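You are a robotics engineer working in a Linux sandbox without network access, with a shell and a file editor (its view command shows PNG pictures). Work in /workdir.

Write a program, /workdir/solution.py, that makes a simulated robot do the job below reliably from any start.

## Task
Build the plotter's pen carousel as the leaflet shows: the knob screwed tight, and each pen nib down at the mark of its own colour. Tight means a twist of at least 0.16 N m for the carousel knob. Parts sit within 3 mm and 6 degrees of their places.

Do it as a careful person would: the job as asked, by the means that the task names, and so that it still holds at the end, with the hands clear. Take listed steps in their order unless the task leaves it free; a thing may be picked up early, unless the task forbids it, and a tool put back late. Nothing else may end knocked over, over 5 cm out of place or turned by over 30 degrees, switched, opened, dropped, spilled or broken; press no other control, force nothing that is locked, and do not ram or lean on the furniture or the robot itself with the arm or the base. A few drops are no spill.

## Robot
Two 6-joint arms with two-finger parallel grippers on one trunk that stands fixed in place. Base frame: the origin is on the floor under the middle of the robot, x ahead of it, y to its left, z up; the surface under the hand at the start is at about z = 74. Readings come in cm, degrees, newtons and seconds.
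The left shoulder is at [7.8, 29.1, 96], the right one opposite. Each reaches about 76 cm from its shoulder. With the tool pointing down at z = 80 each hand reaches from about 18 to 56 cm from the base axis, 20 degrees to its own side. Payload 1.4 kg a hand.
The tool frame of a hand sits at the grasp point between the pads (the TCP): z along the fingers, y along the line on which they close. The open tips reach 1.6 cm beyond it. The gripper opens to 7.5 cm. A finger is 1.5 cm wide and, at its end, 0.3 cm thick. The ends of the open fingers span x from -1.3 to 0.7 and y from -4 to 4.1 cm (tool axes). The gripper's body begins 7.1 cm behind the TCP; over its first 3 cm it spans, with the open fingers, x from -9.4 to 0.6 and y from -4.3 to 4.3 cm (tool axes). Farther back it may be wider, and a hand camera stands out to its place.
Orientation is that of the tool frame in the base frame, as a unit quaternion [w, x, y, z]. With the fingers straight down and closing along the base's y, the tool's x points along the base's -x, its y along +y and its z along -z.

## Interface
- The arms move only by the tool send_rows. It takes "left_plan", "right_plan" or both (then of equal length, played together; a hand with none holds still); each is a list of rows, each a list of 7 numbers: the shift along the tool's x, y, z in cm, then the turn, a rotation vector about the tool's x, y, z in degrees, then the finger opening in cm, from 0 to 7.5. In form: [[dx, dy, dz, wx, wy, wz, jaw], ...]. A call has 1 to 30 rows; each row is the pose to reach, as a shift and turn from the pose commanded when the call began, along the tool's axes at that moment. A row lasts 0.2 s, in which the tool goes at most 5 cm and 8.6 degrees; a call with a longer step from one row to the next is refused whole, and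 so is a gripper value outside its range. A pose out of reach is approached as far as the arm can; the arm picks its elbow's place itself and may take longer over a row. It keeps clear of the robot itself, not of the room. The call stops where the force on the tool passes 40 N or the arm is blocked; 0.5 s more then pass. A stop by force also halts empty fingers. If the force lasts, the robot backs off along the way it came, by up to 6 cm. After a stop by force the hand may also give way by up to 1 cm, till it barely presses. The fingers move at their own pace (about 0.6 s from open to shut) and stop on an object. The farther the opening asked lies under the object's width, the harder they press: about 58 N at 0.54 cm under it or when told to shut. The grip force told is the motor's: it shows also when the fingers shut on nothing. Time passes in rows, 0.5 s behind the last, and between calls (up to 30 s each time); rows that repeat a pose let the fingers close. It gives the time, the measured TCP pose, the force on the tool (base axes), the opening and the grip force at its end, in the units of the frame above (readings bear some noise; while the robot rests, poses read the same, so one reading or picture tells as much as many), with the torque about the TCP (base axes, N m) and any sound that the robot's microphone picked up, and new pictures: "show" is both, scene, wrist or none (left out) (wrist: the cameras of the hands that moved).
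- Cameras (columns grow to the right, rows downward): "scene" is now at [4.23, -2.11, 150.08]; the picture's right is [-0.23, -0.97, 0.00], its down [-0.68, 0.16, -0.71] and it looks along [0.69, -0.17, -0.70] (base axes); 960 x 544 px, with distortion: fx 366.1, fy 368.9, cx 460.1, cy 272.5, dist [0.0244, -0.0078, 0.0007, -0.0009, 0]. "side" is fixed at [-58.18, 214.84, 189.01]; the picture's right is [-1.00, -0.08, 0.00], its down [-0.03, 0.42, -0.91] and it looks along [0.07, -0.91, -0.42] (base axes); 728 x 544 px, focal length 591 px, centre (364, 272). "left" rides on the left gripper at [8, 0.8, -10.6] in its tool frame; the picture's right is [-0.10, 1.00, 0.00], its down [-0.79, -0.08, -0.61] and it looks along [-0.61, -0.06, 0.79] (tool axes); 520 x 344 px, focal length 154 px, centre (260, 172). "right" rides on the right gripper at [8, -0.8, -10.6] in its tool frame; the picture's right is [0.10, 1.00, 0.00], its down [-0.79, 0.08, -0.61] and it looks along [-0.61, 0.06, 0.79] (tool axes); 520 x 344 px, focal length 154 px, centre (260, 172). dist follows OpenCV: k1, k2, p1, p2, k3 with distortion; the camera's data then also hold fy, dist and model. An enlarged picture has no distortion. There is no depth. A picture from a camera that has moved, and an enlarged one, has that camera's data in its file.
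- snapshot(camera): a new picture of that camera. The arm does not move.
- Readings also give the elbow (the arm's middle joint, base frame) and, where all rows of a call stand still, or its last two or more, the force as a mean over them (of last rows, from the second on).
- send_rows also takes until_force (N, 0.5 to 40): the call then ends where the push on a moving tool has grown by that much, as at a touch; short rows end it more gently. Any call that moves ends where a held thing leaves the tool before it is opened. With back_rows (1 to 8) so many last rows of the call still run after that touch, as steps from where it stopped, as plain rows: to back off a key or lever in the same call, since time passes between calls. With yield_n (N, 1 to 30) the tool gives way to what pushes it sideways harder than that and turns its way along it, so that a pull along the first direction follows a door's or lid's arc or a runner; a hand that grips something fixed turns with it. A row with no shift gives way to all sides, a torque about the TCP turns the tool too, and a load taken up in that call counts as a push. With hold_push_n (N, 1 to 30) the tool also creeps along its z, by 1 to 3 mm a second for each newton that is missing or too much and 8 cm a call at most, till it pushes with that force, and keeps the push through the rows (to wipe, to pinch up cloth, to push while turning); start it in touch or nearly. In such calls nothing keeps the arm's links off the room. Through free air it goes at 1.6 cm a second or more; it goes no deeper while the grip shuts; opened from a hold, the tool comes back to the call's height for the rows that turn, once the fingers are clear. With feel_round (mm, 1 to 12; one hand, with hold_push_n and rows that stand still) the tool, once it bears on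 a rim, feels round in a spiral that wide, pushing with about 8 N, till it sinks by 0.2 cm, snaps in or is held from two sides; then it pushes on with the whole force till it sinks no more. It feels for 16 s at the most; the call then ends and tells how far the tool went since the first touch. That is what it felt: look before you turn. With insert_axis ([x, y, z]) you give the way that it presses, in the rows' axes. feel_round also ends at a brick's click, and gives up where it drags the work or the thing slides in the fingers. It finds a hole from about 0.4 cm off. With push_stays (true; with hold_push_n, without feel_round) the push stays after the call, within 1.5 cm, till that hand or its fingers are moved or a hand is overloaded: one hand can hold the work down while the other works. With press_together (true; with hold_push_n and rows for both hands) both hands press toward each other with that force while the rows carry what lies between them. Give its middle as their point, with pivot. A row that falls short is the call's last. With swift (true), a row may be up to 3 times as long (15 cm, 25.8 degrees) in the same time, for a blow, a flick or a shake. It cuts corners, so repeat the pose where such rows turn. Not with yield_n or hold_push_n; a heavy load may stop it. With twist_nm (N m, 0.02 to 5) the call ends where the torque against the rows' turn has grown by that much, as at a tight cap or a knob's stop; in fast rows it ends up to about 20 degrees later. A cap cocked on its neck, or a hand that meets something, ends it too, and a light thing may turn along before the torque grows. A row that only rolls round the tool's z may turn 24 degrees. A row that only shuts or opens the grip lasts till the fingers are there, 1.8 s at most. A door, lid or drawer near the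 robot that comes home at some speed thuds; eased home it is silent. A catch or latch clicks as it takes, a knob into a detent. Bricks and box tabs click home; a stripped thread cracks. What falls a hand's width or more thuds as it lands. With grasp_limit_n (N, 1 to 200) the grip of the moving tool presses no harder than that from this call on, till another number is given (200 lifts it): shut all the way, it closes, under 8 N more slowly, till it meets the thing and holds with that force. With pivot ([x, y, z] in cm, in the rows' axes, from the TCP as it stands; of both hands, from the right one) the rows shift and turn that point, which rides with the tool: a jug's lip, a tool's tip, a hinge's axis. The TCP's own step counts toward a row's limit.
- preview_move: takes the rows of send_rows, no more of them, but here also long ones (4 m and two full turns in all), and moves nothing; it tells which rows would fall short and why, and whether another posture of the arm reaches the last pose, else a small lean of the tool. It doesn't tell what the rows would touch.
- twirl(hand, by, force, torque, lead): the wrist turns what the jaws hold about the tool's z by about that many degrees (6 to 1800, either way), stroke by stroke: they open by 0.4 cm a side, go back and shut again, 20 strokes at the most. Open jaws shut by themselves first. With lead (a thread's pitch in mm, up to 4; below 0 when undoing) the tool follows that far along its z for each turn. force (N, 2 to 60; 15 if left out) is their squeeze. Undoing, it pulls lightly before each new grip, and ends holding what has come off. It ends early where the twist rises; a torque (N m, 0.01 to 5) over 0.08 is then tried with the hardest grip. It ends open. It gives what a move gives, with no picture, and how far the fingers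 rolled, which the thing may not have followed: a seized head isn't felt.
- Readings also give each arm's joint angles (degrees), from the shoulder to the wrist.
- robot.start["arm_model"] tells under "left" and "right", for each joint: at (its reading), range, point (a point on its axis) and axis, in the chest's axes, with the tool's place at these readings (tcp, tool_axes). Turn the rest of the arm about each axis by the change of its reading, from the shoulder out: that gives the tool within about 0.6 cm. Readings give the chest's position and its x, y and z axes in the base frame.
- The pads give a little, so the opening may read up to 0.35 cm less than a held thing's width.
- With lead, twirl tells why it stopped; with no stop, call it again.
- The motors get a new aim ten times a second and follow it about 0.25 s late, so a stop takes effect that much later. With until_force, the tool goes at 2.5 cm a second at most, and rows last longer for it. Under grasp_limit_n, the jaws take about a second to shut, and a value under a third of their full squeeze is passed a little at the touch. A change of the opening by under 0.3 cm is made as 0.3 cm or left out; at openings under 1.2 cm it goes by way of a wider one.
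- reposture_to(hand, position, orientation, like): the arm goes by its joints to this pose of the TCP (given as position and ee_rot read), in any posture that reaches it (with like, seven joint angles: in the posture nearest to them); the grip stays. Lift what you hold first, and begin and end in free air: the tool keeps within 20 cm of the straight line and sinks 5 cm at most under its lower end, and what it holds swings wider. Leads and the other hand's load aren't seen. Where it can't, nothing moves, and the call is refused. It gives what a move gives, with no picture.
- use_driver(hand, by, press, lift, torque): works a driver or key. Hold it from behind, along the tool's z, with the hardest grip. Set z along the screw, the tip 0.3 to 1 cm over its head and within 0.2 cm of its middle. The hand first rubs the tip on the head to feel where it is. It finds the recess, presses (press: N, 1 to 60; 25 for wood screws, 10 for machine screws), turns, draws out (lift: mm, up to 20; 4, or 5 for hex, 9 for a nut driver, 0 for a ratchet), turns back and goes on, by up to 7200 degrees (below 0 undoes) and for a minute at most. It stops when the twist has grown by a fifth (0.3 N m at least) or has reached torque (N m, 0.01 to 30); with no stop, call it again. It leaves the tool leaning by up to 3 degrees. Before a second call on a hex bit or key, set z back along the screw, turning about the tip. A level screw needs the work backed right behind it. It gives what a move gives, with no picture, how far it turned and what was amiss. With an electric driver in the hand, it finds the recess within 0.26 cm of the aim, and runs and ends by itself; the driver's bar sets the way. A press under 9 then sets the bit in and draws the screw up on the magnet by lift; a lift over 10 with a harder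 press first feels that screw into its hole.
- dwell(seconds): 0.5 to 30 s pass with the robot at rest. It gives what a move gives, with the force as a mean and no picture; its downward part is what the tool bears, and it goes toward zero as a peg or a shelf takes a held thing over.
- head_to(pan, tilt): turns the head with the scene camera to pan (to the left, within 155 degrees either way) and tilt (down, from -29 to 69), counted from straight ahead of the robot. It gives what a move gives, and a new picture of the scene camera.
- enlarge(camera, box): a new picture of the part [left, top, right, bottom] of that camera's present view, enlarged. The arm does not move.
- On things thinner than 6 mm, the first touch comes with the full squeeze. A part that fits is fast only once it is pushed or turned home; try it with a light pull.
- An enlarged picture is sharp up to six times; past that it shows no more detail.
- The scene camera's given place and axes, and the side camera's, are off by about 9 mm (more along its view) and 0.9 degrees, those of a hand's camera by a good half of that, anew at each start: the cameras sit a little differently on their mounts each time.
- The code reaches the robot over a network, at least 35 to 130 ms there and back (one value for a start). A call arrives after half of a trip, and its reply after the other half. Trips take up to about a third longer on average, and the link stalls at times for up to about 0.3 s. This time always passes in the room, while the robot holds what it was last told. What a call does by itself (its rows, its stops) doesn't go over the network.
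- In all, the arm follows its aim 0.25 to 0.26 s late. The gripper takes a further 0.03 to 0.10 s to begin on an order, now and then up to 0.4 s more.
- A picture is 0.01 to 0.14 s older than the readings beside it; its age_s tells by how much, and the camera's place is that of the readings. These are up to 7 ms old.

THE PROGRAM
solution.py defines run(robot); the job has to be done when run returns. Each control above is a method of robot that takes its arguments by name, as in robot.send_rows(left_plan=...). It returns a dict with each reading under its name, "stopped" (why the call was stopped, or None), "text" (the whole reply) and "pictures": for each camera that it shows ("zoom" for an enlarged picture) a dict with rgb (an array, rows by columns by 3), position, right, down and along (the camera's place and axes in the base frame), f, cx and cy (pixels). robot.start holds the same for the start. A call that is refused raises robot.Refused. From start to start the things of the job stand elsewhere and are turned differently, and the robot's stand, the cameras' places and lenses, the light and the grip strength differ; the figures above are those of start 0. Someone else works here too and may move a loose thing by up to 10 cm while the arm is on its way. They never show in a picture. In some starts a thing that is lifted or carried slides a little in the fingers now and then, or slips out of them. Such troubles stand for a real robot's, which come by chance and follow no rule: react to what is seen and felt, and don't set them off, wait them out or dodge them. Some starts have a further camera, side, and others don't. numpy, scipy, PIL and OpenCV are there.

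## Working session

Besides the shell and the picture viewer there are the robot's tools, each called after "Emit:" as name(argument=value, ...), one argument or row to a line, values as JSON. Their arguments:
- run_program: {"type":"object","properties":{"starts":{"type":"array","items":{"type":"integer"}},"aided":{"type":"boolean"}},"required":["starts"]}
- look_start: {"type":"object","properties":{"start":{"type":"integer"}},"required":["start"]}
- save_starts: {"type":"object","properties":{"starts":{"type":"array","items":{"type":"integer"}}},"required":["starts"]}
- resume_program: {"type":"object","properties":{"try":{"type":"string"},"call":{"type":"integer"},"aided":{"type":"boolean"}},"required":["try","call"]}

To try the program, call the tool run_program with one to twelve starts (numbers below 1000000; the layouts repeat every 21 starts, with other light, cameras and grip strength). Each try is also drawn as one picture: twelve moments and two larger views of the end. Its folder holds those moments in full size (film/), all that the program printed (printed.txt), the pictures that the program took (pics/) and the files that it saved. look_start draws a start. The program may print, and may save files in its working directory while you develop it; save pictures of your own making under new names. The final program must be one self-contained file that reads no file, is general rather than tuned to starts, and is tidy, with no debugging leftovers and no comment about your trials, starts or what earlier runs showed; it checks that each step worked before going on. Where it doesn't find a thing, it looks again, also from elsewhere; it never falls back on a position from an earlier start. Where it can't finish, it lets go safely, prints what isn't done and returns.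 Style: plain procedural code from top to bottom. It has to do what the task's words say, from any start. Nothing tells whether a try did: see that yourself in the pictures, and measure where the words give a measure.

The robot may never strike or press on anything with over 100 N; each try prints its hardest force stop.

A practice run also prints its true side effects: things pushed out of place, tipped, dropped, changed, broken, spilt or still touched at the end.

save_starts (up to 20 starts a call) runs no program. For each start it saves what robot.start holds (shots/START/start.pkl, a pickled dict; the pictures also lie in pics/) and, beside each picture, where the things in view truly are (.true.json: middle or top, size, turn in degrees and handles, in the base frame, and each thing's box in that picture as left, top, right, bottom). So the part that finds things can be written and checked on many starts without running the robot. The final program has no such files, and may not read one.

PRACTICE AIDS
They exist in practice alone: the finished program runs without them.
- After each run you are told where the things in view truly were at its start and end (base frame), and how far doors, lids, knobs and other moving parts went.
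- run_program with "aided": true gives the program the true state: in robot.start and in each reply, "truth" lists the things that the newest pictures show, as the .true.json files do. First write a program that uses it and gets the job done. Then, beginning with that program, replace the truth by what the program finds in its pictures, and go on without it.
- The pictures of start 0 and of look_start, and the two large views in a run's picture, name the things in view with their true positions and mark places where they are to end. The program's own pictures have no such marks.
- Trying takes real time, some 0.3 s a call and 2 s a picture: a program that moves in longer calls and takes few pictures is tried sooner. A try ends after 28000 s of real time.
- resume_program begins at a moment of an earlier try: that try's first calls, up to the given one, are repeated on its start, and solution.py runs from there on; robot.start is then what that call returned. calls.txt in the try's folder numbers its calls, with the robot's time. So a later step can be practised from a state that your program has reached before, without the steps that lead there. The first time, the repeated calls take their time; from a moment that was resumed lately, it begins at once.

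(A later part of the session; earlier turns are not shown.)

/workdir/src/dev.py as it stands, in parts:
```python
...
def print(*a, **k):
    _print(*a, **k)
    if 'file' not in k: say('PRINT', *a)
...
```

Emit:
run_program(
  starts=[68,69,70,71,72,73,74,75,76,77,78,79],
  aided=false,
)

```text
start 68: the program ran to its end; ended at 906 s after 579 calls; force stops 0; side effects: none; picture: runs/028_start68/film.png
truly, at the start (base frame, cm): carousel base middle [51.8, -16.2, 77.6], turned -102.0 degrees; spacer tube middle [53.4, -42.8, 76.2], turned -54.0 degrees; guide disc middle [56.0, 8.9, 75.7], turned -103.0 degrees; black carousel pen middle [47.1, 10.7, 79.2], turned -94.0 degrees; red carousel pen middle [45.6, -39.5, 79.2], turned -80.0 degrees; orange carousel pen middle [47.2, -48.1, 79.2], turned -80.0 degrees; yellow carousel pen middle [47.7, 19.5, 79.2], turned -94.0 degrees; green carousel pen middle [46.8, 6.4, 79.2], turned -94.0 degrees; blue carousel pen middle [44.8, -35.2, 79.2], turned -80.0 degrees; purple carousel pen middle [47.4, 15.1, 79.2], turned -94.0 degrees; pink carousel pen middle [46.4, -43.8, 79.2], turned -80.0 degrees; carousel knob middle [61.6, -46.9, 76.0], turned 116.0 degrees; carousel disc board middle [53.6, 12.5, 76.6], turned -94.0 degrees; carousel knob board middle [52.3, -40.5, 76.6], turned -80.0 degrees; small yellow t-shirt middle [34.7, 45.8, 77.5], its own corners (two of the hem, then the upper outer ends) [[26.9, 45.1, 74.5], [34.1, 46.1, 74.5], [39.7, 35.7, 74.5], [29.3, 53.3, 74.5]], the middle of its top edge [43.2, 43.4, 74.9], 21% lying open; shirt tote middle [45.2, 44.5, 77.0], turned -90.0 degrees
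truly, at the end (base frame, cm): carousel base middle [35.0, -7.5, 77.6], turned -47.0 degrees; spacer tube middle [35.1, -7.5, 76.8], turned -6.0 degrees; guide disc middle [35.0, -7.5, 79.1], turned -138.0 degrees; black carousel pen middle [33.2, -11.5, 78.8], turned -105.0 degrees; red carousel pen middle [36.5, -11.6, 78.8], turned -49.0 degrees; orange carousel pen middle [39.0, -9.3, 78.8], turned 21.0 degrees; yellow carousel pen middle [39.2, -6.0, 78.8], turned -146.0 degrees; green carousel pen middle [37.0, -3.5, 78.8], turned -88.0 degrees; blue carousel pen middle [33.6, -3.3, 78.8], turned -58.0 degrees; purple carousel pen middle [31.1, -5.7, 78.8], turned -127.0 degrees; pink carousel pen middle [30.9, -8.9, 78.8], turned -12.0 degrees; carousel knob middle [35.0, -7.5, 81.2], turned -180.0 degrees; small yellow t-shirt middle [34.7, 45.8, 77.5], its own corners (two of the hem, then the upper outer ends) [[26.9, 45.1, 74.5], [34.1, 46.1, 74.5], [39.7, 35.7, 74.5], [29.3, 53.3, 74.5]], the middle of its top edge [43.2, 43.4, 74.9], 21% lying open; shirt tote middle [45.2, 44.5, 77.0], turned -90.0 degrees; carousel knob board middle [52.3, -40.4, 76.6], turned -80.0 degrees; small green t-shirt middle [55.6, 45.2, 77.6], its own corners (two of the hem, then the upper outer ends) [[53.8, 44.4, 76.5], [55.9, 43.8, 74.5], [57.5, 51.3, 74.5], [58.0, 34.8, 75.2]], the middle of its top edge [61.8, 44.9, 74.5], 20% lying open
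The carousel is built.

start 69: the program ran to its end; ended at 1156 s after 655 calls; force stops 0; side effects: none; picture: runs/028_start69/film.png
truly, at the start (base frame, cm): carousel base middle [58.1, -14.5, 77.6], turned -95.0 degrees; spacer tube middle [68.8, -37.2, 75.9], turned 3.0 degrees; guide disc middle [61.6, 12.1, 75.7], turned -74.0 degrees; black carousel pen middle [52.0, 15.8, 79.2], turned -90.0 degrees; red carousel pen middle [51.7, -34.5, 79.2], turned -86.0 degrees; orange carousel pen middle [52.3, -43.2, 79.2], turned -86.0 degrees; yellow carousel pen middle [52.0, 24.6, 79.2], turned -90.0 degrees; green carousel pen middle [52.0, 11.4, 79.2], turned -90.0 degrees; blue carousel pen middle [51.4, -30.1, 79.2], turned -86.0 degrees; purple carousel pen middle [52.0, 20.2, 79.2], turned -90.0 degrees; pink carousel pen middle [52.0, -38.9, 79.2], turned -86.0 degrees; carousel knob middle [61.8, -44.3, 76.0], turned 15.0 degrees; small yellow t-shirt middle [39.6, 50.8, 77.5], its own corners (two of the hem, then the upper outer ends) [[31.9, 50.1, 74.5], [39.1, 51.1, 74.5], [44.7, 40.7, 74.5], [34.2, 58.3, 74.5]], the middle of its top edge [48.1, 48.4, 74.9], 21% lying open; shirt tote middle [50.2, 49.5, 77.0], turned -90.0 degrees; carousel knob board middle [58.2, -36.2, 76.6], turned -86.0 degrees; small green t-shirt middle [60.6, 50.3, 77.6], its own corners (two of the hem, then the upper outer ends) [[58.8, 49.4, 76.5], [60.9, 48.8, 74.5], [62.5, 56.3, 74.5], [63.0, 39.8, 75.2]], the middle of its top edge [66.8, 49.9, 74.5], 20% lying open
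truly, at the end (base frame, cm): carousel base middle [34.8, -6.5, 77.6], turned -48.0 degrees; spacer tube middle [34.7, -6.4, 76.8], turned 113.0 degrees; guide disc middle [34.8, -6.5, 79.1], turned -138.0 degrees; black carousel pen middle [32.9, -10.4, 78.8], turned -91.0 degrees; red carousel pen middle [36.3, -10.6, 78.8], turned -65.0 degrees; orange carousel pen middle [38.7, -8.3, 78.8], turned -30.0 degrees; yellow carousel pen middle [38.9, -5.0, 78.8], turned -147.0 degrees; green carousel pen middle [36.7, -2.5, 78.8], turned -104.0 degrees; blue carousel pen middle [33.4, -2.3, 78.8], turned -70.0 degrees; purple carousel pen middle [30.8, -4.6, 78.8], turned -130.0 degrees; pink carousel pen middle [30.7, -7.9, 78.8], turned -30.0 degrees; carousel knob middle [34.8, -6.5, 81.2], turned 72.0 degrees; small yellow t-shirt middle [39.6, 50.8, 77.5], its own corners (two of the hem, then the upper outer ends) [[31.9, 50.1, 74.5], [39.1, 51.1, 74.5], [44.7, 40.7, 74.5], [34.2, 58.3, 74.5]], the middle of its top edge [48.1, 48.4, 74.9], 21% lying open; shirt tote middle [50.2, 49.5, 77.0], turned -90.0 degrees; carousel knob board middle [58.2, -36.2, 76.6], turned -86.0 degrees
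base: the right hand did not get there: stopped in row 5 (right hand): the held thing left the tool; the commanded pose is now the measured one; looking again
The carousel is built.

start 70: the program ran to its end; ended at 1078 s after 605 calls; force stops 0; side effects: none; picture: runs/028_start70/film.png
truly, at the start (base frame, cm): carousel base middle [52.8, -22.6, 77.6], turned -73.0 degrees; spacer tube middle [58.0, -41.4, 76.2], turned 143.0 degrees; guide disc middle [58.8, 18.3, 75.7], turned 2.0 degrees; black carousel pen middle [48.6, 5.8, 79.2], turned -85.0 degrees; red carousel pen middle [47.1, -48.1, 79.2], turned -85.0 degrees; orange carousel pen middle [47.9, -56.9, 79.2], turned -85.0 degrees; yellow carousel pen middle [47.8, 14.6, 79.2], turned -85.0 degrees; green carousel pen middle [49.0, 1.5, 79.2], turned -85.0 degrees; blue carousel pen middle [46.7, -43.7, 79.2], turned -85.0 degrees; purple carousel pen middle [48.2, 10.2, 79.2], turned -85.0 degrees; pink carousel pen middle [47.5, -52.5, 79.2], turned -85.0 degrees; carousel knob middle [61.8, -53.1, 76.0], turned 80.0 degrees; carousel knob board middle [53.6, -49.7, 76.6], turned -85.0 degrees; carousel disc board middle [54.8, 8.6, 76.6], turned -85.0 degrees; small yellow t-shirt middle [34.7, 40.8, 77.5], its own corners (two of the hem, then the upper outer ends) [[26.9, 40.1, 74.5], [34.1, 41.1, 74.5], [39.7, 30.7, 74.5], [29.3, 48.3, 74.5]], the middle of its top edge [43.2, 38.4, 74.9], 21% lying open; shirt tote middle [45.2, 39.5, 77.0], turned -90.0 degrees
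truly, at the end (base frame, cm): carousel base middle [34.9, -5.4, 77.6], turned -48.0 degrees; spacer tube middle [34.9, -5.5, 76.8], turned -164.0 degrees; guide disc middle [34.9, -5.4, 79.1], turned -48.0 degrees; black carousel pen middle [33.0, -9.3, 78.8], turned -123.0 degrees; red carousel pen middle [36.3, -9.6, 78.8], turned -52.0 degrees; orange carousel pen middle [38.8, -7.3, 78.8], turned 18.0 degrees; yellow carousel pen middle [39.0, -4.0, 78.8], turned -139.0 degrees; green carousel pen middle [36.8, -1.4, 78.8], turned -86.0 degrees; blue carousel pen middle [33.4, -1.3, 78.8], turned -46.0 degrees; purple carousel pen middle [30.9, -3.5, 78.8], turned -114.0 degrees; pink carousel pen middle [30.8, -6.8, 78.8], turned -8.0 degrees; carousel knob middle [34.9, -5.4, 81.2], turned 176.0 degrees; small yellow t-shirt middle [34.7, 40.8, 77.5], its own corners (two of the hem, then the upper outer ends) [[26.9, 40.1, 74.5], [34.1, 41.1, 74.5], [39.7, 30.7, 74.5], [29.3, 48.3, 74.5]], the middle of its top edge [43.2, 38.4, 74.9], 21% lying open; shirt tote middle [45.2, 39.5, 77.0], turned -90.0 degrees; carousel knob board middle [53.6, -49.8, 76.6], turned -85.0 degrees; small green t-shirt middle [55.6, 40.2, 77.6], its own corners (two of the hem, then the upper outer ends) [[53.8, 39.4, 76.5], [55.9, 38.8, 74.5], [57.5, 46.3, 74.5], [58.0, 29.8, 75.2]], the middle of its top edge [61.8, 39.9, 74.5], 20% lying open
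knob: the fingers missed the knob; looking again
The carousel is built.

start 71: the program ran to its end; ended at 1004 s after 552 calls; force stops 0; side effects: none; picture: runs/028_start71/film.png
truly, at the start (base frame, cm): carousel base middle [52.2, -19.0, 77.6], turned -90.0 degrees; spacer tube middle [58.6, -49.9, 76.2], turned 68.0 degrees; guide disc middle [58.0, -0.2, 75.7], turned -60.0 degrees; black carousel pen middle [47.6, 6.8, 79.2], turned -91.0 degrees; red carousel pen middle [48.4, -47.5, 79.2], turned -104.0 degrees; orange carousel pen middle [46.3, -56.0, 79.2], turned -104.0 degrees; yellow carousel pen middle [47.7, 15.6, 79.2], turned -91.0 degrees; green carousel pen middle [47.5, 2.4, 79.2], turned -91.0 degrees; blue carousel pen middle [49.4, -43.2, 79.2], turned -104.0 degrees; purple carousel pen middle [47.7, 11.2, 79.2], turned -91.0 degrees; pink carousel pen middle [47.4, -51.7, 79.2], turned -104.0 degrees; carousel knob middle [59.3, -58.6, 76.0], turned 33.0 degrees; carousel disc board middle [54.0, 8.9, 76.6], turned -91.0 degrees; carousel knob board middle [54.1, -51.1, 76.6], turned -104.0 degrees; small yellow t-shirt middle [34.7, 40.8, 77.5], its own corners (two of the hem, then the upper outer ends) [[26.9, 40.1, 74.5], [34.1, 41.1, 74.5], [39.7, 30.7, 74.5], [29.3, 48.3, 74.5]], the middle of its top edge [43.2, 38.4, 74.9], 21% lying open; shirt tote middle [45.2, 39.5, 77.0], turned -90.0 degrees
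truly, at the end (base frame, cm): carousel base middle [35.0, -6.1, 77.6], turned -49.0 degrees; spacer tube middle [35.1, -6.1, 76.8], turned 169.0 degrees; guide disc middle [35.0, -6.1, 79.1], turned -49.0 degrees; black carousel pen middle [33.0, -10.0, 78.8], turned -98.0 degrees; red carousel pen middle [36.3, -10.3, 78.8], turned -54.0 degrees; orange carousel pen middle [38.9, -8.1, 78.8], turned -10.0 degrees; yellow carousel pen middle [39.2, -4.7, 78.8], turned -145.0 degrees; green carousel pen middle [37.0, -2.2, 78.8], turned -95.0 degrees; blue carousel pen middle [33.6, -2.0, 78.8], turned -65.0 degrees; purple carousel pen middle [31.1, -4.1, 78.8], turned -123.0 degrees; pink carousel pen middle [30.9, -7.5, 78.8], turned -33.0 degrees; carousel knob middle [35.0, -6.1, 81.2], turned 52.0 degrees; small yellow t-shirt middle [34.7, 40.8, 77.5], its own corners (two of the hem, then the upper outer ends) [[26.9, 40.1, 74.5], [34.1, 41.1, 74.5], [39.7, 30.7, 74.5], [29.3, 48.3, 74.5]], the middle of its top edge [43.2, 38.4, 74.9], 21% lying open; shirt tote middle [45.2, 39.5, 77.0], turned -90.0 degrees; carousel knob board middle [54.1, -51.1, 76.6], turned -104.0 degrees; small green t-shirt middle [55.6, 40.2, 77.6], its own corners (two of the hem, then the upper outer ends) [[53.8, 39.4, 76.5], [55.9, 38.8, 74.5], [57.5, 46.3, 74.5], [58.0, 29.8, 75.2]], the middle of its top edge [61.8, 39.9, 74.5], 20% lying open
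The carousel is built.

start 72: the program ran to its end; ended at 1005 s after 595 calls; force stops 0; side effects: none; picture: runs/028_start72/film.png
truly, at the start (base frame, cm): carousel base middle [53.1, -21.5, 77.6], turned -78.0 degrees; spacer tube middle [63.4, -55.6, 75.9], turned 82.0 degrees; guide disc middle [63.5, 5.8, 75.6], turned 90.0 degrees; black carousel pen middle [47.0, 5.8, 79.2], turned -90.0 degrees; red carousel pen middle [47.9, -45.5, 79.2], turned -102.0 degrees; orange carousel pen middle [46.0, -54.1, 79.2], turned -102.0 degrees; yellow carousel pen middle [47.0, 14.6, 79.2], turned -90.0 degrees; green carousel pen middle [47.0, 1.4, 79.2], turned -90.0 degrees; blue carousel pen middle [48.8, -41.2, 79.2], turned -102.0 degrees; purple carousel pen middle [47.0, 10.2, 79.2], turned -90.0 degrees; pink carousel pen middle [47.0, -49.8, 79.2], turned -102.0 degrees; carousel knob middle [53.9, -50.3, 76.0], turned 143.0 degrees; carousel disc board middle [53.4, 8.0, 76.6], turned -90.0 degrees; small yellow t-shirt middle [34.7, 40.8, 77.5], its own corners (two of the hem, then the upper outer ends) [[26.9, 40.1, 74.5], [34.1, 41.1, 74.5], [39.7, 30.7, 74.5], [29.3, 48.3, 74.5]], the middle of its top edge [43.2, 38.4, 74.9], 21% lying open; carousel knob board middle [53.7, -49.1, 76.6], turned -102.0 degrees; shirt tote middle [45.2, 39.5, 77.0], turned -90.0 degrees
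truly, at the end (base frame, cm): carousel base middle [34.8, -5.9, 77.6], turned -48.0 degrees; spacer tube middle [34.8, -6.0, 76.8], turned 155.0 degrees; guide disc middle [34.8, -5.9, 79.1], turned 42.0 degrees; black carousel pen middle [32.9, -9.9, 78.8], turned -64.0 degrees; red carousel pen middle [36.3, -10.1, 78.8], turned -55.0 degrees; orange carousel pen middle [38.7, -7.8, 78.8], turned -12.0 degrees; yellow carousel pen middle [38.9, -4.5, 78.8], turned -146.0 degrees; green carousel pen middle [36.7, -2.0, 78.8], turned -88.0 degrees; blue carousel pen middle [33.3, -1.8, 78.8], turned -66.0 degrees; purple carousel pen middle [30.8, -4.0, 78.8], turned -115.0 degrees; pink carousel pen middle [30.7, -7.4, 78.8], turned -34.0 degrees; carousel knob middle [34.8, -5.9, 81.2], turned -149.0 degrees; small yellow t-shirt middle [34.7, 40.8, 77.5], its own corners (two of the hem, then the upper outer ends) [[26.9, 40.1, 74.5], [34.1, 41.1, 74.5], [39.7, 30.7, 74.5], [29.3, 48.3, 74.5]], the middle of its top edge [43.2, 38.4, 74.9], 21% lying open; shirt tote middle [45.2, 39.5, 77.0], turned -90.0 degrees; carousel knob board middle [53.7, -49.1, 76.6], turned -102.0 degrees; small green t-shirt middle [55.6, 40.2, 77.6], its own corners (two of the hem, then the upper outer ends) [[53.8, 39.4, 76.5], [55.9, 38.8, 74.5], [57.5, 46.3, 74.5], [58.0, 29.8, 75.2]], the middle of its top edge [61.8, 39.9, 74.5], 20% lying open
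The carousel is built.

start 73: the program ran to its end; ended at 1237 s after 713 calls; force stops 0; side effects: none; picture: runs/028_start73/film.png
truly, at the start (base frame, cm): carousel base middle [51.9, -7.4, 77.6], turned -92.0 degrees; spacer tube middle [62.6, -47.8, 75.9], turned -81.0 degrees; guide disc middle [60.2, 24.2, 75.7], turned -47.0 degrees; black carousel pen middle [45.8, 15.6, 79.2], turned -95.0 degrees; red carousel pen middle [47.3, -34.7, 79.2], turned -92.0 degrees; orange carousel pen middle [47.0, -43.5, 79.2], turned -92.0 degrees; yellow carousel pen middle [46.5, 24.3, 79.2], turned -95.0 degrees; green carousel pen middle [45.4, 11.2, 79.2], turned -95.0 degrees; blue carousel pen middle [47.4, -30.3, 79.2], turned -92.0 degrees; purple carousel pen middle [46.2, 20.0, 79.2], turned -95.0 degrees; pink carousel pen middle [47.1, -39.1, 79.2], turned -92.0 degrees; carousel knob middle [58.4, -39.9, 76.0], turned -44.0 degrees; carousel disc board middle [52.4, 17.2, 76.6], turned -95.0 degrees; carousel knob board middle [53.6, -37.1, 76.6], turned -92.0 degrees; small yellow t-shirt middle [34.7, 50.8, 77.5], its own corners (two of the hem, then the upper outer ends) [[26.9, 50.1, 74.5], [34.1, 51.1, 74.5], [39.8, 40.7, 74.5], [29.3, 58.3, 74.5]], the middle of its top edge [43.2, 48.4, 74.9], 21% lying open; shirt tote middle [45.2, 49.5, 77.0], turned -90.0 degrees
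truly, at the end (base frame, cm): carousel base middle [34.5, -5.0, 77.6], turned -48.0 degrees; spacer tube middle [34.6, -5.1, 76.8], turned 11.0 degrees; guide disc middle [34.6, -5.0, 79.1], turned -138.0 degrees; black carousel pen middle [32.6, -8.9, 78.8], turned -105.0 degrees; red carousel pen middle [36.1, -9.2, 78.8], turned -65.0 degrees; orange carousel pen middle [38.5, -6.9, 78.8], turned -13.0 degrees; yellow carousel pen middle [38.7, -3.5, 78.8], turned -160.0 degrees; green carousel pen middle [36.5, -1.1, 78.8], turned -98.0 degrees; blue carousel pen middle [33.1, -0.9, 78.8], turned -68.0 degrees; purple carousel pen middle [30.6, -3.1, 78.8], turned -134.0 degrees; pink carousel pen middle [30.4, -6.5, 78.8], turned -36.0 degrees; carousel knob middle [34.5, -5.0, 81.2], turned -32.0 degrees; small yellow t-shirt middle [34.7, 50.8, 77.5], its own corners (two of the hem, then the upper outer ends) [[26.9, 50.1, 74.5], [34.1, 51.1, 74.5], [39.8, 40.7, 74.5], [29.3, 58.3, 74.5]], the middle of its top edge [43.2, 48.4, 74.9], 21% lying open; shirt tote middle [45.2, 49.5, 77.0], turned -90.0 degrees; small green t-shirt middle [55.6, 50.2, 77.6], its own corners (two of the hem, then the upper outer ends) [[53.8, 49.4, 76.5], [55.9, 48.8, 74.5], [57.5, 56.3, 74.5], [58.0, 39.8, 75.2]], the middle of its top edge [61.8, 49.9, 74.5], 20% lying open; carousel knob board middle [53.5, -37.1, 76.6], turned -92.0 degrees
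tube: the fingers missed the tube; looking again
disc: the left hand did not get there: stopped in row 3 (left hand): the force on the tool changed by as much as was asked; the commanded pose now lies on the row's line, as far along as the tool got; looking again
The carousel is built.

start 74: the program ran to its end; ended at 1056 s after 632 calls; force stops 0; side effects: none; picture: runs/028_start74/film.png
truly, at the start (base frame, cm): carousel base middle [52.7, -13.3, 77.6], turned -86.0 degrees; spacer tube middle [54.4, -53.2, 75.9], turned -22.0 degrees; guide disc middle [63.1, 22.7, 75.7], turned -67.0 degrees; black carousel pen middle [49.0, 12.9, 79.2], turned -88.0 degrees; red carousel pen middle [46.5, -39.5, 79.2], turned -93.0 degrees; orange carousel pen middle [46.1, -48.3, 79.2], turned -93.0 degrees; yellow carousel pen middle [48.7, 21.7, 79.2], turned -88.0 degrees; green carousel pen middle [49.1, 8.5, 79.2], turned -88.0 degrees; blue carousel pen middle [46.7, -35.1, 79.2], turned -93.0 degrees; purple carousel pen middle [48.8, 17.3, 79.2], turned -88.0 degrees; pink carousel pen middle [46.3, -43.9, 79.2], turned -93.0 degrees; carousel knob middle [64.9, -44.9, 75.5], turned -94.0 degrees; small yellow t-shirt middle [34.7, 45.8, 77.5], its own corners (two of the hem, then the upper outer ends) [[26.9, 45.1, 74.5], [34.1, 46.1, 74.5], [39.7, 35.7, 74.5], [29.3, 53.3, 74.5]], the middle of its top edge [43.2, 43.4, 74.9], 21% lying open; shirt tote middle [45.2, 44.5, 77.0], turned -90.0 degrees; carousel knob board middle [52.8, -42.0, 76.6], turned -93.0 degrees; small green t-shirt middle [55.6, 45.2, 77.6], its own corners (two of the hem, then the upper outer ends) [[53.8, 44.4, 76.5], [55.9, 43.8, 74.5], [57.5,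 51.3, 74.5], [58.0, 34.8, 75.2]], the middle of its top edge [61.8, 44.9, 74.5], 20% lying open
truly, at the end (base frame, cm): carousel base middle [34.8, -6.1, 77.6], turned -48.0 degrees; spacer tube middle [34.9, -6.1, 76.8], turned 49.0 degrees; guide disc middle [34.9, -6.1, 79.1], turned -138.0 degrees; black carousel pen middle [32.9, -10.0, 78.8], turned -163.0 degrees; red carousel pen middle [36.3, -10.2, 78.8], turned -52.0 degrees; orange carousel pen middle [38.8, -8.0, 78.8], turned -26.0 degrees; yellow carousel pen middle [39.0, -4.6, 78.8], turned -147.0 degrees; green carousel pen middle [36.7, -2.1, 78.8], turned -87.0 degrees; blue carousel pen middle [33.4, -1.9, 78.8], turned -68.0 degrees; purple carousel pen middle [30.9, -4.2, 78.8], turned -138.0 degrees; pink carousel pen middle [30.7, -7.5, 78.8], turned -34.0 degrees; carousel knob middle [34.8, -6.1, 81.2], turned 24.0 degrees; small yellow t-shirt middle [34.7, 45.8, 77.5], its own corners (two of the hem, then the upper outer ends) [[26.9, 45.1, 74.5], [34.1, 46.1, 74.5], [39.7, 35.7, 74.5], [29.3, 53.3, 74.5]], the middle of its top edge [43.2, 43.4, 74.9], 21% lying open; shirt tote middle [45.2, 44.5, 77.0], turned -90.0 degrees; carousel knob board middle [52.8, -42.0, 76.6], turned -92.0 degrees; small green t-shirt middle [55.6, 45.2, 77.6], its own corners (two of the hem, then the upper outer ends) [[53.8, 44.4, 76.5], [55.9, 43.8, 74.5], [57.5, 51.3, 74.5], [58.0, 34.8, 75.2]], the middle of its top edge [61.8, 44.9, 74.5], 20% lying open
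The carousel is built.

start 75: the program ran to its end; ended at 928 s after 539 calls; force stops 0; side effects: none; picture: runs/028_start75/film.png
truly, at the start (base frame, cm): carousel base middle [51.7, -6.8, 77.6], turned -75.0 degrees; spacer tube middle [62.5, -39.1, 76.2], turned 77.0 degrees; guide disc middle [59.4, 24.0, 75.7], turned -17.0 degrees; black carousel pen middle [47.4, 15.9, 79.2], turned -93.0 degrees; red carousel pen middle [47.0, -36.6, 79.2], turned -105.0 degrees; orange carousel pen middle [44.8, -45.1, 79.2], turned -105.0 degrees; yellow carousel pen middle [47.8, 24.7, 79.2], turned -93.0 degrees; green carousel pen middle [47.2, 11.5, 79.2], turned -93.0 degrees; blue carousel pen middle [48.2, -32.3, 79.2], turned -105.0 degrees; purple carousel pen middle [47.6, 20.3, 79.2], turned -93.0 degrees; pink carousel pen middle [45.9, -40.9, 79.2], turned -105.0 degrees; carousel knob middle [58.9, -46.8, 76.0], turned 5.0 degrees; carousel disc board middle [53.9, 17.8, 76.6], turned -93.0 degrees; carousel knob board middle [52.7, -40.3, 76.6], turned -105.0 degrees; small yellow t-shirt middle [34.7, 50.8, 77.5], its own corners (two of the hem, then the upper outer ends) [[26.9, 50.1, 74.5], [34.1, 51.1, 74.5], [39.8, 40.7, 74.5], [29.3, 58.3, 74.5]], the middle of its top edge [43.2, 48.4, 74.9], 21% lying open; shirt tote middle [45.2, 49.5, 77.0], turned -90.0 degrees
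truly, at the end (base frame, cm): carousel base middle [34.8, -5.8, 77.6], turned -49.0 degrees; spacer tube middle [34.8, -5.8, 76.8], turned 101.0 degrees; guide disc middle [34.8, -5.8, 79.1], turned -49.0 degrees; black carousel pen middle [32.8, -9.7, 78.8], turned -100.0 degrees; red carousel pen middle [36.2, -9.9, 78.8], turned -78.0 degrees; orange carousel pen middle [38.7, -7.7, 78.8], turned -11.0 degrees; yellow carousel pen middle [38.9, -4.4, 78.8], turned -149.0 degrees; green carousel pen middle [36.7, -1.8, 78.8], turned -92.0 degrees; blue carousel pen middle [33.4, -1.6, 78.8], turned -81.0 degrees; purple carousel pen middle [30.8, -3.9, 78.8], turned -129.0 degrees; pink carousel pen middle [30.6, -7.2, 78.8], turned -50.0 degrees; carousel knob middle [34.8, -5.8, 81.2], turned 49.0 degrees; small yellow t-shirt middle [34.7, 50.8, 77.5], its own corners (two of the hem, then the upper outer ends) [[26.9, 50.1, 74.5], [34.1, 51.1, 74.5], [39.8, 40.7, 74.5], [29.3, 58.3, 74.5]], the middle of its top edge [43.2, 48.4, 74.9], 21% lying open; shirt tote middle [45.2, 49.5, 77.0], turned -90.0 degrees; carousel knob board middle [52.7, -40.4, 76.6], turned -105.0 degrees; small green t-shirt middle [55.6, 50.2, 77.6], its own corners (two of the hem, then the upper outer ends) [[53.8, 49.4, 76.5], [55.9, 48.8, 74.5], [57.5, 56.3, 74.5], [58.0, 39.8, 75.2]], the middle of its top edge [61.8, 49.9, 74.5], 20% lying open
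The carousel is built.

start 76: the program ran to its end; ended at 1028 s after 619 calls; force stops 0; side effects: none; picture: runs/028_start76/film.png
truly, at the start (base frame, cm): carousel base middle [56.7, -16.3, 77.6], turned -95.0 degrees; spacer tube middle [68.3, -52.9, 75.8], turned 73.0 degrees; guide disc middle [67.5, 7.5, 75.7], turned 15.0 degrees; black carousel pen middle [52.0, 10.8, 79.2], turned -90.0 degrees; red carousel pen middle [52.6, -39.7, 79.2], turned -91.0 degrees; orange carousel pen middle [52.5, -48.5, 79.2], turned -91.0 degrees; yellow carousel pen middle [52.0, 19.6, 79.2], turned -90.0 degrees; green carousel pen middle [52.0, 6.4, 79.2], turned -90.0 degrees; blue carousel pen middle [52.7, -35.3, 79.2], turned -91.0 degrees; purple carousel pen middle [52.0, 15.2, 79.2], turned -90.0 degrees; pink carousel pen middle [52.6, -44.1, 79.2], turned -91.0 degrees; carousel knob middle [58.6, -53.8, 75.2], turned -172.0 degrees; carousel disc board middle [58.4, 13.0, 76.6], turned -90.0 degrees; carousel knob board middle [59.0, -42.0, 76.6], turned -91.0 degrees; small yellow t-shirt middle [39.7, 45.8, 77.5], its own corners (two of the hem, then the upper outer ends) [[31.9, 45.1, 74.5], [39.1, 46.1, 74.5], [44.7, 35.7, 74.5], [34.3, 53.3, 74.5]], the middle of its top edge [48.2, 43.4, 74.9], 21% lying open; shirt tote middle [50.2, 44.5, 77.0], turned -90.0 degrees
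truly, at the end (base frame, cm): carousel base middle [34.8, -5.9, 77.6], turned -48.0 degrees; spacer tube middle [34.8, -5.9, 76.8], turned 107.0 degrees; guide disc middle [34.9, -5.9, 79.1], turned 42.0 degrees; black carousel pen middle [33.0, -9.9, 78.8], turned -96.0 degrees; red carousel pen middle [36.3, -10.0, 78.8], turned -47.0 degrees; orange carousel pen middle [38.8, -7.8, 78.8], turned -18.0 degrees; yellow carousel pen middle [39.0, -4.4, 78.8], turned -147.0 degrees; green carousel pen middle [36.7, -2.0, 78.8], turned -98.0 degrees; blue carousel pen middle [33.4, -1.8, 78.8], turned -70.0 degrees; purple carousel pen middle [30.9, -4.1, 78.8], turned -123.0 degrees; pink carousel pen middle [30.7, -7.4, 78.8], turned -35.0 degrees; carousel knob middle [34.8, -5.9, 81.2], turned -106.0 degrees; small yellow t-shirt middle [39.7, 45.8, 77.5], its own corners (two of the hem, then the upper outer ends) [[31.9, 45.1, 74.5], [39.1, 46.1, 74.5], [44.7, 35.7, 74.5], [34.3, 53.3, 74.5]], the middle of its top edge [48.2, 43.4, 74.9], 21% lying open; shirt tote middle [50.2, 44.5, 77.0], turned -90.0 degrees; carousel knob board middle [59.0, -42.0, 76.6], turned -91.0 degrees
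The carousel is built.

start 77: the program ran to its end; ended at 910 s after 584 calls; force stops 0; side effects: none; picture: runs/028_start77/film.png
truly, at the start (base frame, cm): carousel base middle [51.8, -13.1, 77.6], turned -82.0 degrees; spacer tube middle [55.1, -34.0, 76.2], turned -74.0 degrees; guide disc middle [63.7, 23.9, 75.7], turned 142.0 degrees; black carousel pen middle [47.6, 15.4, 79.2], turned -93.0 degrees; red carousel pen middle [47.7, -37.0, 79.2], turned -85.0 degrees; orange carousel pen middle [48.5, -45.8, 79.2], turned -85.0 degrees; yellow carousel pen middle [48.0, 24.2, 79.2], turned -93.0 degrees; green carousel pen middle [47.4, 11.0, 79.2], turned -93.0 degrees; blue carousel pen middle [47.3, -32.6, 79.2], turned -85.0 degrees; purple carousel pen middle [47.8, 19.8, 79.2], turned -93.0 degrees; pink carousel pen middle [48.1, -41.4, 79.2], turned -85.0 degrees; carousel knob middle [58.5, -40.3, 76.0], turned 130.0 degrees; carousel disc board middle [54.1, 17.3, 76.6], turned -93.0 degrees; carousel knob board middle [54.3, -38.6, 76.6], turned -85.0 degrees; small yellow t-shirt middle [34.7, 50.8, 77.5], its own corners (two of the hem, then the upper outer ends) [[26.9, 50.1, 74.5], [34.1, 51.1, 74.5], [39.8, 40.7, 74.5], [29.3, 58.3, 74.5]], the middle of its top edge [43.2, 48.4, 74.9], 21% lying open; shirt tote middle [45.2, 49.5, 77.0], turned -90.0 degrees
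truly, at the end (base frame, cm): carousel base middle [34.9, -6.6, 77.6], turned -49.0 degrees; spacer tube middle [34.9, -6.6, 76.8], turned -29.0 degrees; guide disc middle [34.9, -6.6, 79.1], turned 130.0 degrees; black carousel pen middle [32.9, -10.5, 78.8], turned -99.0 degrees; red carousel pen middle [36.3, -10.7, 78.8], turned -56.0 degrees; orange carousel pen middle [38.8, -8.6, 78.8], turned -20.0 degrees; yellow carousel pen middle [39.0, -5.2, 78.8], turned -151.0 degrees; green carousel pen middle [36.8, -2.6, 78.8], turned -91.0 degrees; blue carousel pen middle [33.4, -2.4, 78.8], turned -72.0 degrees; purple carousel pen middle [30.9, -4.7, 78.8], turned -129.0 degrees; pink carousel pen middle [30.7, -8.0, 78.8], turned -24.0 degrees; carousel knob middle [34.9, -6.6, 81.2], turned -139.0 degrees; small yellow t-shirt middle [34.7, 50.8, 77.5], its own corners (two of the hem, then the upper outer ends) [[26.9, 50.1, 74.5], [34.1, 51.1, 74.5], [39.8, 40.7, 74.5], [29.3, 58.3, 74.5]], the middle of its top edge [43.2, 48.4, 74.9], 21% lying open; shirt tote middle [45.2, 49.5, 77.0], turned -90.0 degrees; small green t-shirt middle [55.6, 50.2, 77.6], its own corners (two of the hem, then the upper outer ends) [[53.8, 49.4, 76.5], [55.9, 48.8, 74.5], [57.5, 56.3, 74.5], [58.0, 39.8, 75.2]], the middle of its top edge [61.8, 49.9, 74.5], 20% lying open; carousel knob board middle [54.3, -38.7, 76.6], turned -85.0 degrees
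The carousel is built.

start 78: the program ran to its end; ended at 1028 s after 584 calls; force stops 0; side effects: none; picture: runs/028_start78/film.png
truly, at the start (base frame, cm): carousel base middle [52.5, -14.1, 77.6], turned -120.0 degrees; spacer tube middle [56.8, -40.8, 76.2], turned -24.0 degrees; guide disc middle [63.1, 19.7, 75.7], turned 158.0 degrees; black carousel pen middle [47.1, 10.7, 79.2], turned -93.0 degrees; red carousel pen middle [47.2, -40.0, 79.2], turned -91.0 degrees; orange carousel pen middle [47.1, -48.8, 79.2], turned -91.0 degrees; yellow carousel pen middle [47.5, 19.5, 79.2], turned -93.0 degrees; green carousel pen middle [46.9, 6.3, 79.2], turned -93.0 degrees; blue carousel pen middle [47.3, -35.6, 79.2], turned -91.0 degrees; purple carousel pen middle [47.3, 15.1, 79.2], turned -93.0 degrees; pink carousel pen middle [47.1, -44.4, 79.2], turned -91.0 degrees; carousel knob middle [54.0, -50.9, 76.0], turned -157.0 degrees; carousel disc board middle [53.6, 12.6, 76.6], turned -93.0 degrees; small yellow t-shirt middle [34.7, 45.8, 77.5], its own corners (two of the hem, then the upper outer ends) [[26.9, 45.1, 74.5], [34.1, 46.1, 74.5], [39.7, 35.7, 74.5], [29.3, 53.3, 74.5]], the middle of its top edge [43.2, 43.4, 74.9], 21% lying open; carousel knob board middle [53.6, -42.2, 76.6], turned -91.0 degrees; shirt tote middle [45.2, 44.5, 77.0], turned -90.0 degrees
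truly, at the end (base frame, cm): carousel base middle [35.5, -6.8, 77.6], turned -138.0 degrees; spacer tube middle [35.5, -6.8, 76.8], turned 28.0 degrees; guide disc middle [35.5, -6.8, 79.1], turned 132.0 degrees; black carousel pen middle [31.5, -4.9, 78.8], turned -123.0 degrees; red carousel pen middle [31.3, -8.2, 78.8], turned -36.0 degrees; orange carousel pen middle [33.6, -10.7, 78.8], turned -49.0 degrees; yellow carousel pen middle [36.9, -10.9, 78.8], turned -115.0 degrees; green carousel pen middle [39.4, -8.8, 78.8], turned -72.0 degrees; blue carousel pen middle [39.6, -5.4, 78.8], turned -40.0 degrees; purple carousel pen middle [37.4, -2.9, 78.8], turned -114.0 degrees; pink carousel pen middle [34.0, -2.7, 78.8], turned -60.0 degrees; carousel knob middle [35.5, -6.8, 81.2], turned -93.0 degrees; small yellow t-shirt middle [34.7, 45.8, 77.5], its own corners (two of the hem, then the upper outer ends) [[26.9, 45.1, 74.5], [34.1, 46.1, 74.5], [39.7, 35.7, 74.5], [29.3, 53.3, 74.5]], the middle of its top edge [43.2, 43.4, 74.9], 21% lying open; shirt tote middle [45.2, 44.5, 77.0], turned -90.0 degrees; carousel knob board middle [53.6, -42.3, 76.6], turned -91.0 degrees; small green t-shirt middle [55.6, 45.2, 77.6], its own corners (two of the hem, then the upper outer ends) [[53.8, 44.4, 76.5], [55.9, 43.8, 74.5], [57.5, 51.3, 74.5], [58.0, 34.8, 75.2]], the middle of its top edge [61.8, 44.9, 74.5], 20% lying open
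pink pen: the right hand did not get there: stopped in row 5 (right hand): the held thing left the tool; the commanded pose is now the measured one; looking again
The carousel is built.

start 79: the program ran to its end; ended at 982 s after 614 calls; force stops 0; side effects: none; picture: runs/028_start79/film.png
truly, at the start (base frame, cm): carousel base middle [57.1, -14.3, 77.6], turned -55.0 degrees; spacer tube middle [68.9, -38.1, 76.0], turned 159.0 degrees; guide disc middle [68.5, 24.3, 75.6], turned 176.0 degrees; black carousel pen middle [52.4, 17.5, 79.2], turned -81.0 degrees; red carousel pen middle [51.9, -37.3, 79.2], turned -80.0 degrees; orange carousel pen middle [53.4, -46.0, 79.2], turned -80.0 degrees; yellow carousel pen middle [51.0, 26.2, 79.2], turned -81.0 degrees; green carousel pen middle [53.1, 13.1, 79.2], turned -81.0 degrees; blue carousel pen middle [51.2, -33.0, 79.2], turned -80.0 degrees; purple carousel pen middle [51.7, 21.8, 79.2], turned -81.0 degrees; pink carousel pen middle [52.6, -41.6, 79.2], turned -80.0 degrees; carousel knob middle [65.9, -44.4, 76.0], turned -5.0 degrees; carousel disc board middle [58.4, 20.7, 76.6], turned -81.0 degrees; small yellow t-shirt middle [39.6, 50.8, 77.5], its own corners (two of the hem, then the upper outer ends) [[31.9, 50.1, 74.5], [39.1, 51.1, 74.5], [44.7, 40.7, 74.5], [34.2, 58.3, 74.5]], the middle of its top edge [48.1, 48.4, 74.9], 21% lying open
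truly, at the end (base frame, cm): carousel base middle [34.9, -6.0, 77.6], turned -48.0 degrees; spacer tube middle [34.9, -6.1, 76.8], turned -129.0 degrees; guide disc middle [34.9, -6.0, 79.1], turned 132.0 degrees; black carousel pen middle [33.0, -9.9, 78.8], turned -104.0 degrees; red carousel pen middle [36.4, -10.1, 78.8], turned -53.0 degrees; orange carousel pen middle [38.8, -7.9, 78.8], turned 13.0 degrees; yellow carousel pen middle [39.1, -4.5, 78.8], turned -144.0 degrees; green carousel pen middle [36.8, -2.0, 78.8], turned -97.0 degrees; blue carousel pen middle [33.5, -1.9, 78.8], turned -59.0 degrees; purple carousel pen middle [31.0, -4.0, 78.8], turned -125.0 degrees; pink carousel pen middle [30.8, -7.4, 78.8], turned -28.0 degrees; carousel knob middle [34.9, -6.0, 81.2], turned 11.0 degrees; small yellow t-shirt middle [39.6, 50.8, 77.5], its own corners (two of the hem, then the upper outer ends) [[31.9, 50.1, 74.5], [39.1, 51.1, 74.5], [44.7, 40.7, 74.5], [34.2, 58.3, 74.5]], the middle of its top edge [48.1, 48.4, 74.9], 21% lying open; shirt tote middle [50.2, 49.5, 77.0], turned -90.0 degrees; small green t-shirt middle [60.6, 50.3, 77.6], its own corners (two of the hem, then the upper outer ends) [[58.8, 49.4, 76.5], [60.9, 48.8, 74.5], [62.5, 56.3, 74.5], [63.0, 39.8, 75.2]], the middle of its top edge [66.8, 49.9, 74.5], 20% lying open; carousel knob board middle [58.6, -38.4, 76.6], turned -80.0 degrees
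The carousel is built.
```

```bash
cd /workdir; python3 - <<'E'
import numpy as np
D={68:((35.0,-7.5,-47),[(33.2,-11.5),(36.5,-11.6),(39.0,-9.3),(39.2,-6.0),(37.0,-3.5),(33.6,-3.3),(31.1,-5.7),(30.9,-8.9)]),
69:((34.8,-6.5,-48),[(32.9,-10.4),(36.3,-10.6),(38.7,-8.3),(38.9,-5.0),(36.7,-2.5),(33.4,-2.3),(30.8,-4.6),(30.7,-7.9)]),
70:((34.9,-5.4,-48),[(33.0,-9.3),(36.3,-9.6),(38.8,-7.3),(39.0,-4.0),(36.8,-1.4),(33.4,-1.3),(30.9,-3.5),(30.8,-6.8)]),
71:((35.0,-6.1,-49),[(33.0,-10.0),(36.3,-10.3),(38.9,-8.1),(39.2,-4.7),(37.0,-2.2),(33.6,-2.0),(31.1,-4.1),(30.9,-7.5)]),
72:((34.8,-5.9,-48),[(32.9,-9.9),(36.3,-10.1),(38.7,-7.8),(38.9,-4.5),(36.7,-2.0),(33.3,-1.8),(30.8,-4.0),(30.7,-7.4)]),
73:((34.5,-5.0,-48),[(32.6,-8.9),(36.1,-9.2),(38.5,-6.9),(38.7,-3.5),(36.5,-1.1),(33.1,-0.9),(30.6,-3.1),(30.4,-6.5)]),
74:((34.8,-6.1,-48),[(32.9,-10.0),(36.3,-10.2),(38.8,-8.0),(39.0,-4.6),(36.7,-2.1),(33.4,-1.9),(30.9,-4.2),(30.7,-7.5)]),
75:((34.8,-5.8,-49),[(32.8,-9.7),(36.2,-9.9),(38.7,-7.7),(38.9,-4.4),(36.7,-1.8),(33.4,-1.6),(30.8,-3.9),(30.6,-7.2)]),
76:((34.8,-5.9,-48),[(33.0,-9.9),(36.3,-10.0),(38.8,-7.8),(39.0,-4.4),(36.7,-2.0),(33.4,-1.8),(30.9,-4.1),(30.7,-7.4)]),
77:((34.9,-6.6,-49),[(32.9,-10.5),(36.3,-10.7),(38.8,-8.6),(39.0,-5.2),(36.8,-2.6),(33.4,-2.4),(30.9,-4.7),(30.7,-8.0)]),
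78:((35.5,-6.8,-138),[(31.5,-4.9),(31.3,-8.2),(33.6,-10.7),(36.9,-10.9),(39.4,-8.8),(39.6,-5.4),(37.4,-2.9),(34.0,-2.7)]),
79:((34.9,-6.0,-48),[(33.0,-9.9),(36.4,-10.1),(38.8,-7.9),(39.1,-4.5),(36.8,-2.0),(33.5,-1.9),(31.0,-4.0),(30.8,-7.4)])}
out=[]
for s,((x,y,yaw),p) in D.items():
    a=np.radians(yaw-67.5+45*np.arange(8)); want=np.c_[x+4.4*np.cos(a),y+4.4*np.sin(a)]
    out.append('%d:%.1fmm'%(s,10*np.linalg.norm(want-p,axis=1).max()))
print(*out)
from PIL import Image, ImageDraw
import glob,os
rows=[]
for s in (70,73):
    d=f'runs/028_start{s}/'
    calls=[l.split() for l in open(d+'calls.txt') if l.strip() and l.split()[0].isdigit()]
    pc=[c for c in calls if c[3] in('enlarge','head_to')]
    fs=[f for f in sorted(glob.glob(d+'pics/*.png'),key=lambda f:int(os.path.basename(f).split('_')[0])) if not os.path.basename(f).startswith('000')]
    H=[i for i,c in enumerate(pc) if c[3]=='head_to']; print(s,[pc[i][0] for i in H])
    for a,b in zip(H[2::2],H[3::2]):
        rows.append([(s,pc[i],fs[i]) for i in (a-3,a-2,a-1,b+2)])
W=Image.new('RGB',(1360,225*len(rows)))
for r,row in enumerate(rows):
    for k,(s,c,f) in enumerate(row):
        i=Image.open(f).convert('RGB').resize((340,224)); ImageDraw.Draw(i).text((5,5),f'{s} #{c[0]} {c[1]}s',fill=(255,255,0)); W.paste(i,(k*340,r*225))
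W.save('pics/a.png')
E
```

```text
68:1.8mm 69:1.2mm 70:0.9mm 71:1.0mm 72:0.8mm 73:1.4mm 74:0.9mm 75:0.9mm 76:1.2mm 77:1.1mm 78:1.3mm 79:1.3mm
70 ['3', '7', '148', '159']
73 ['3', '7', '75', '85', '180', '190']
```

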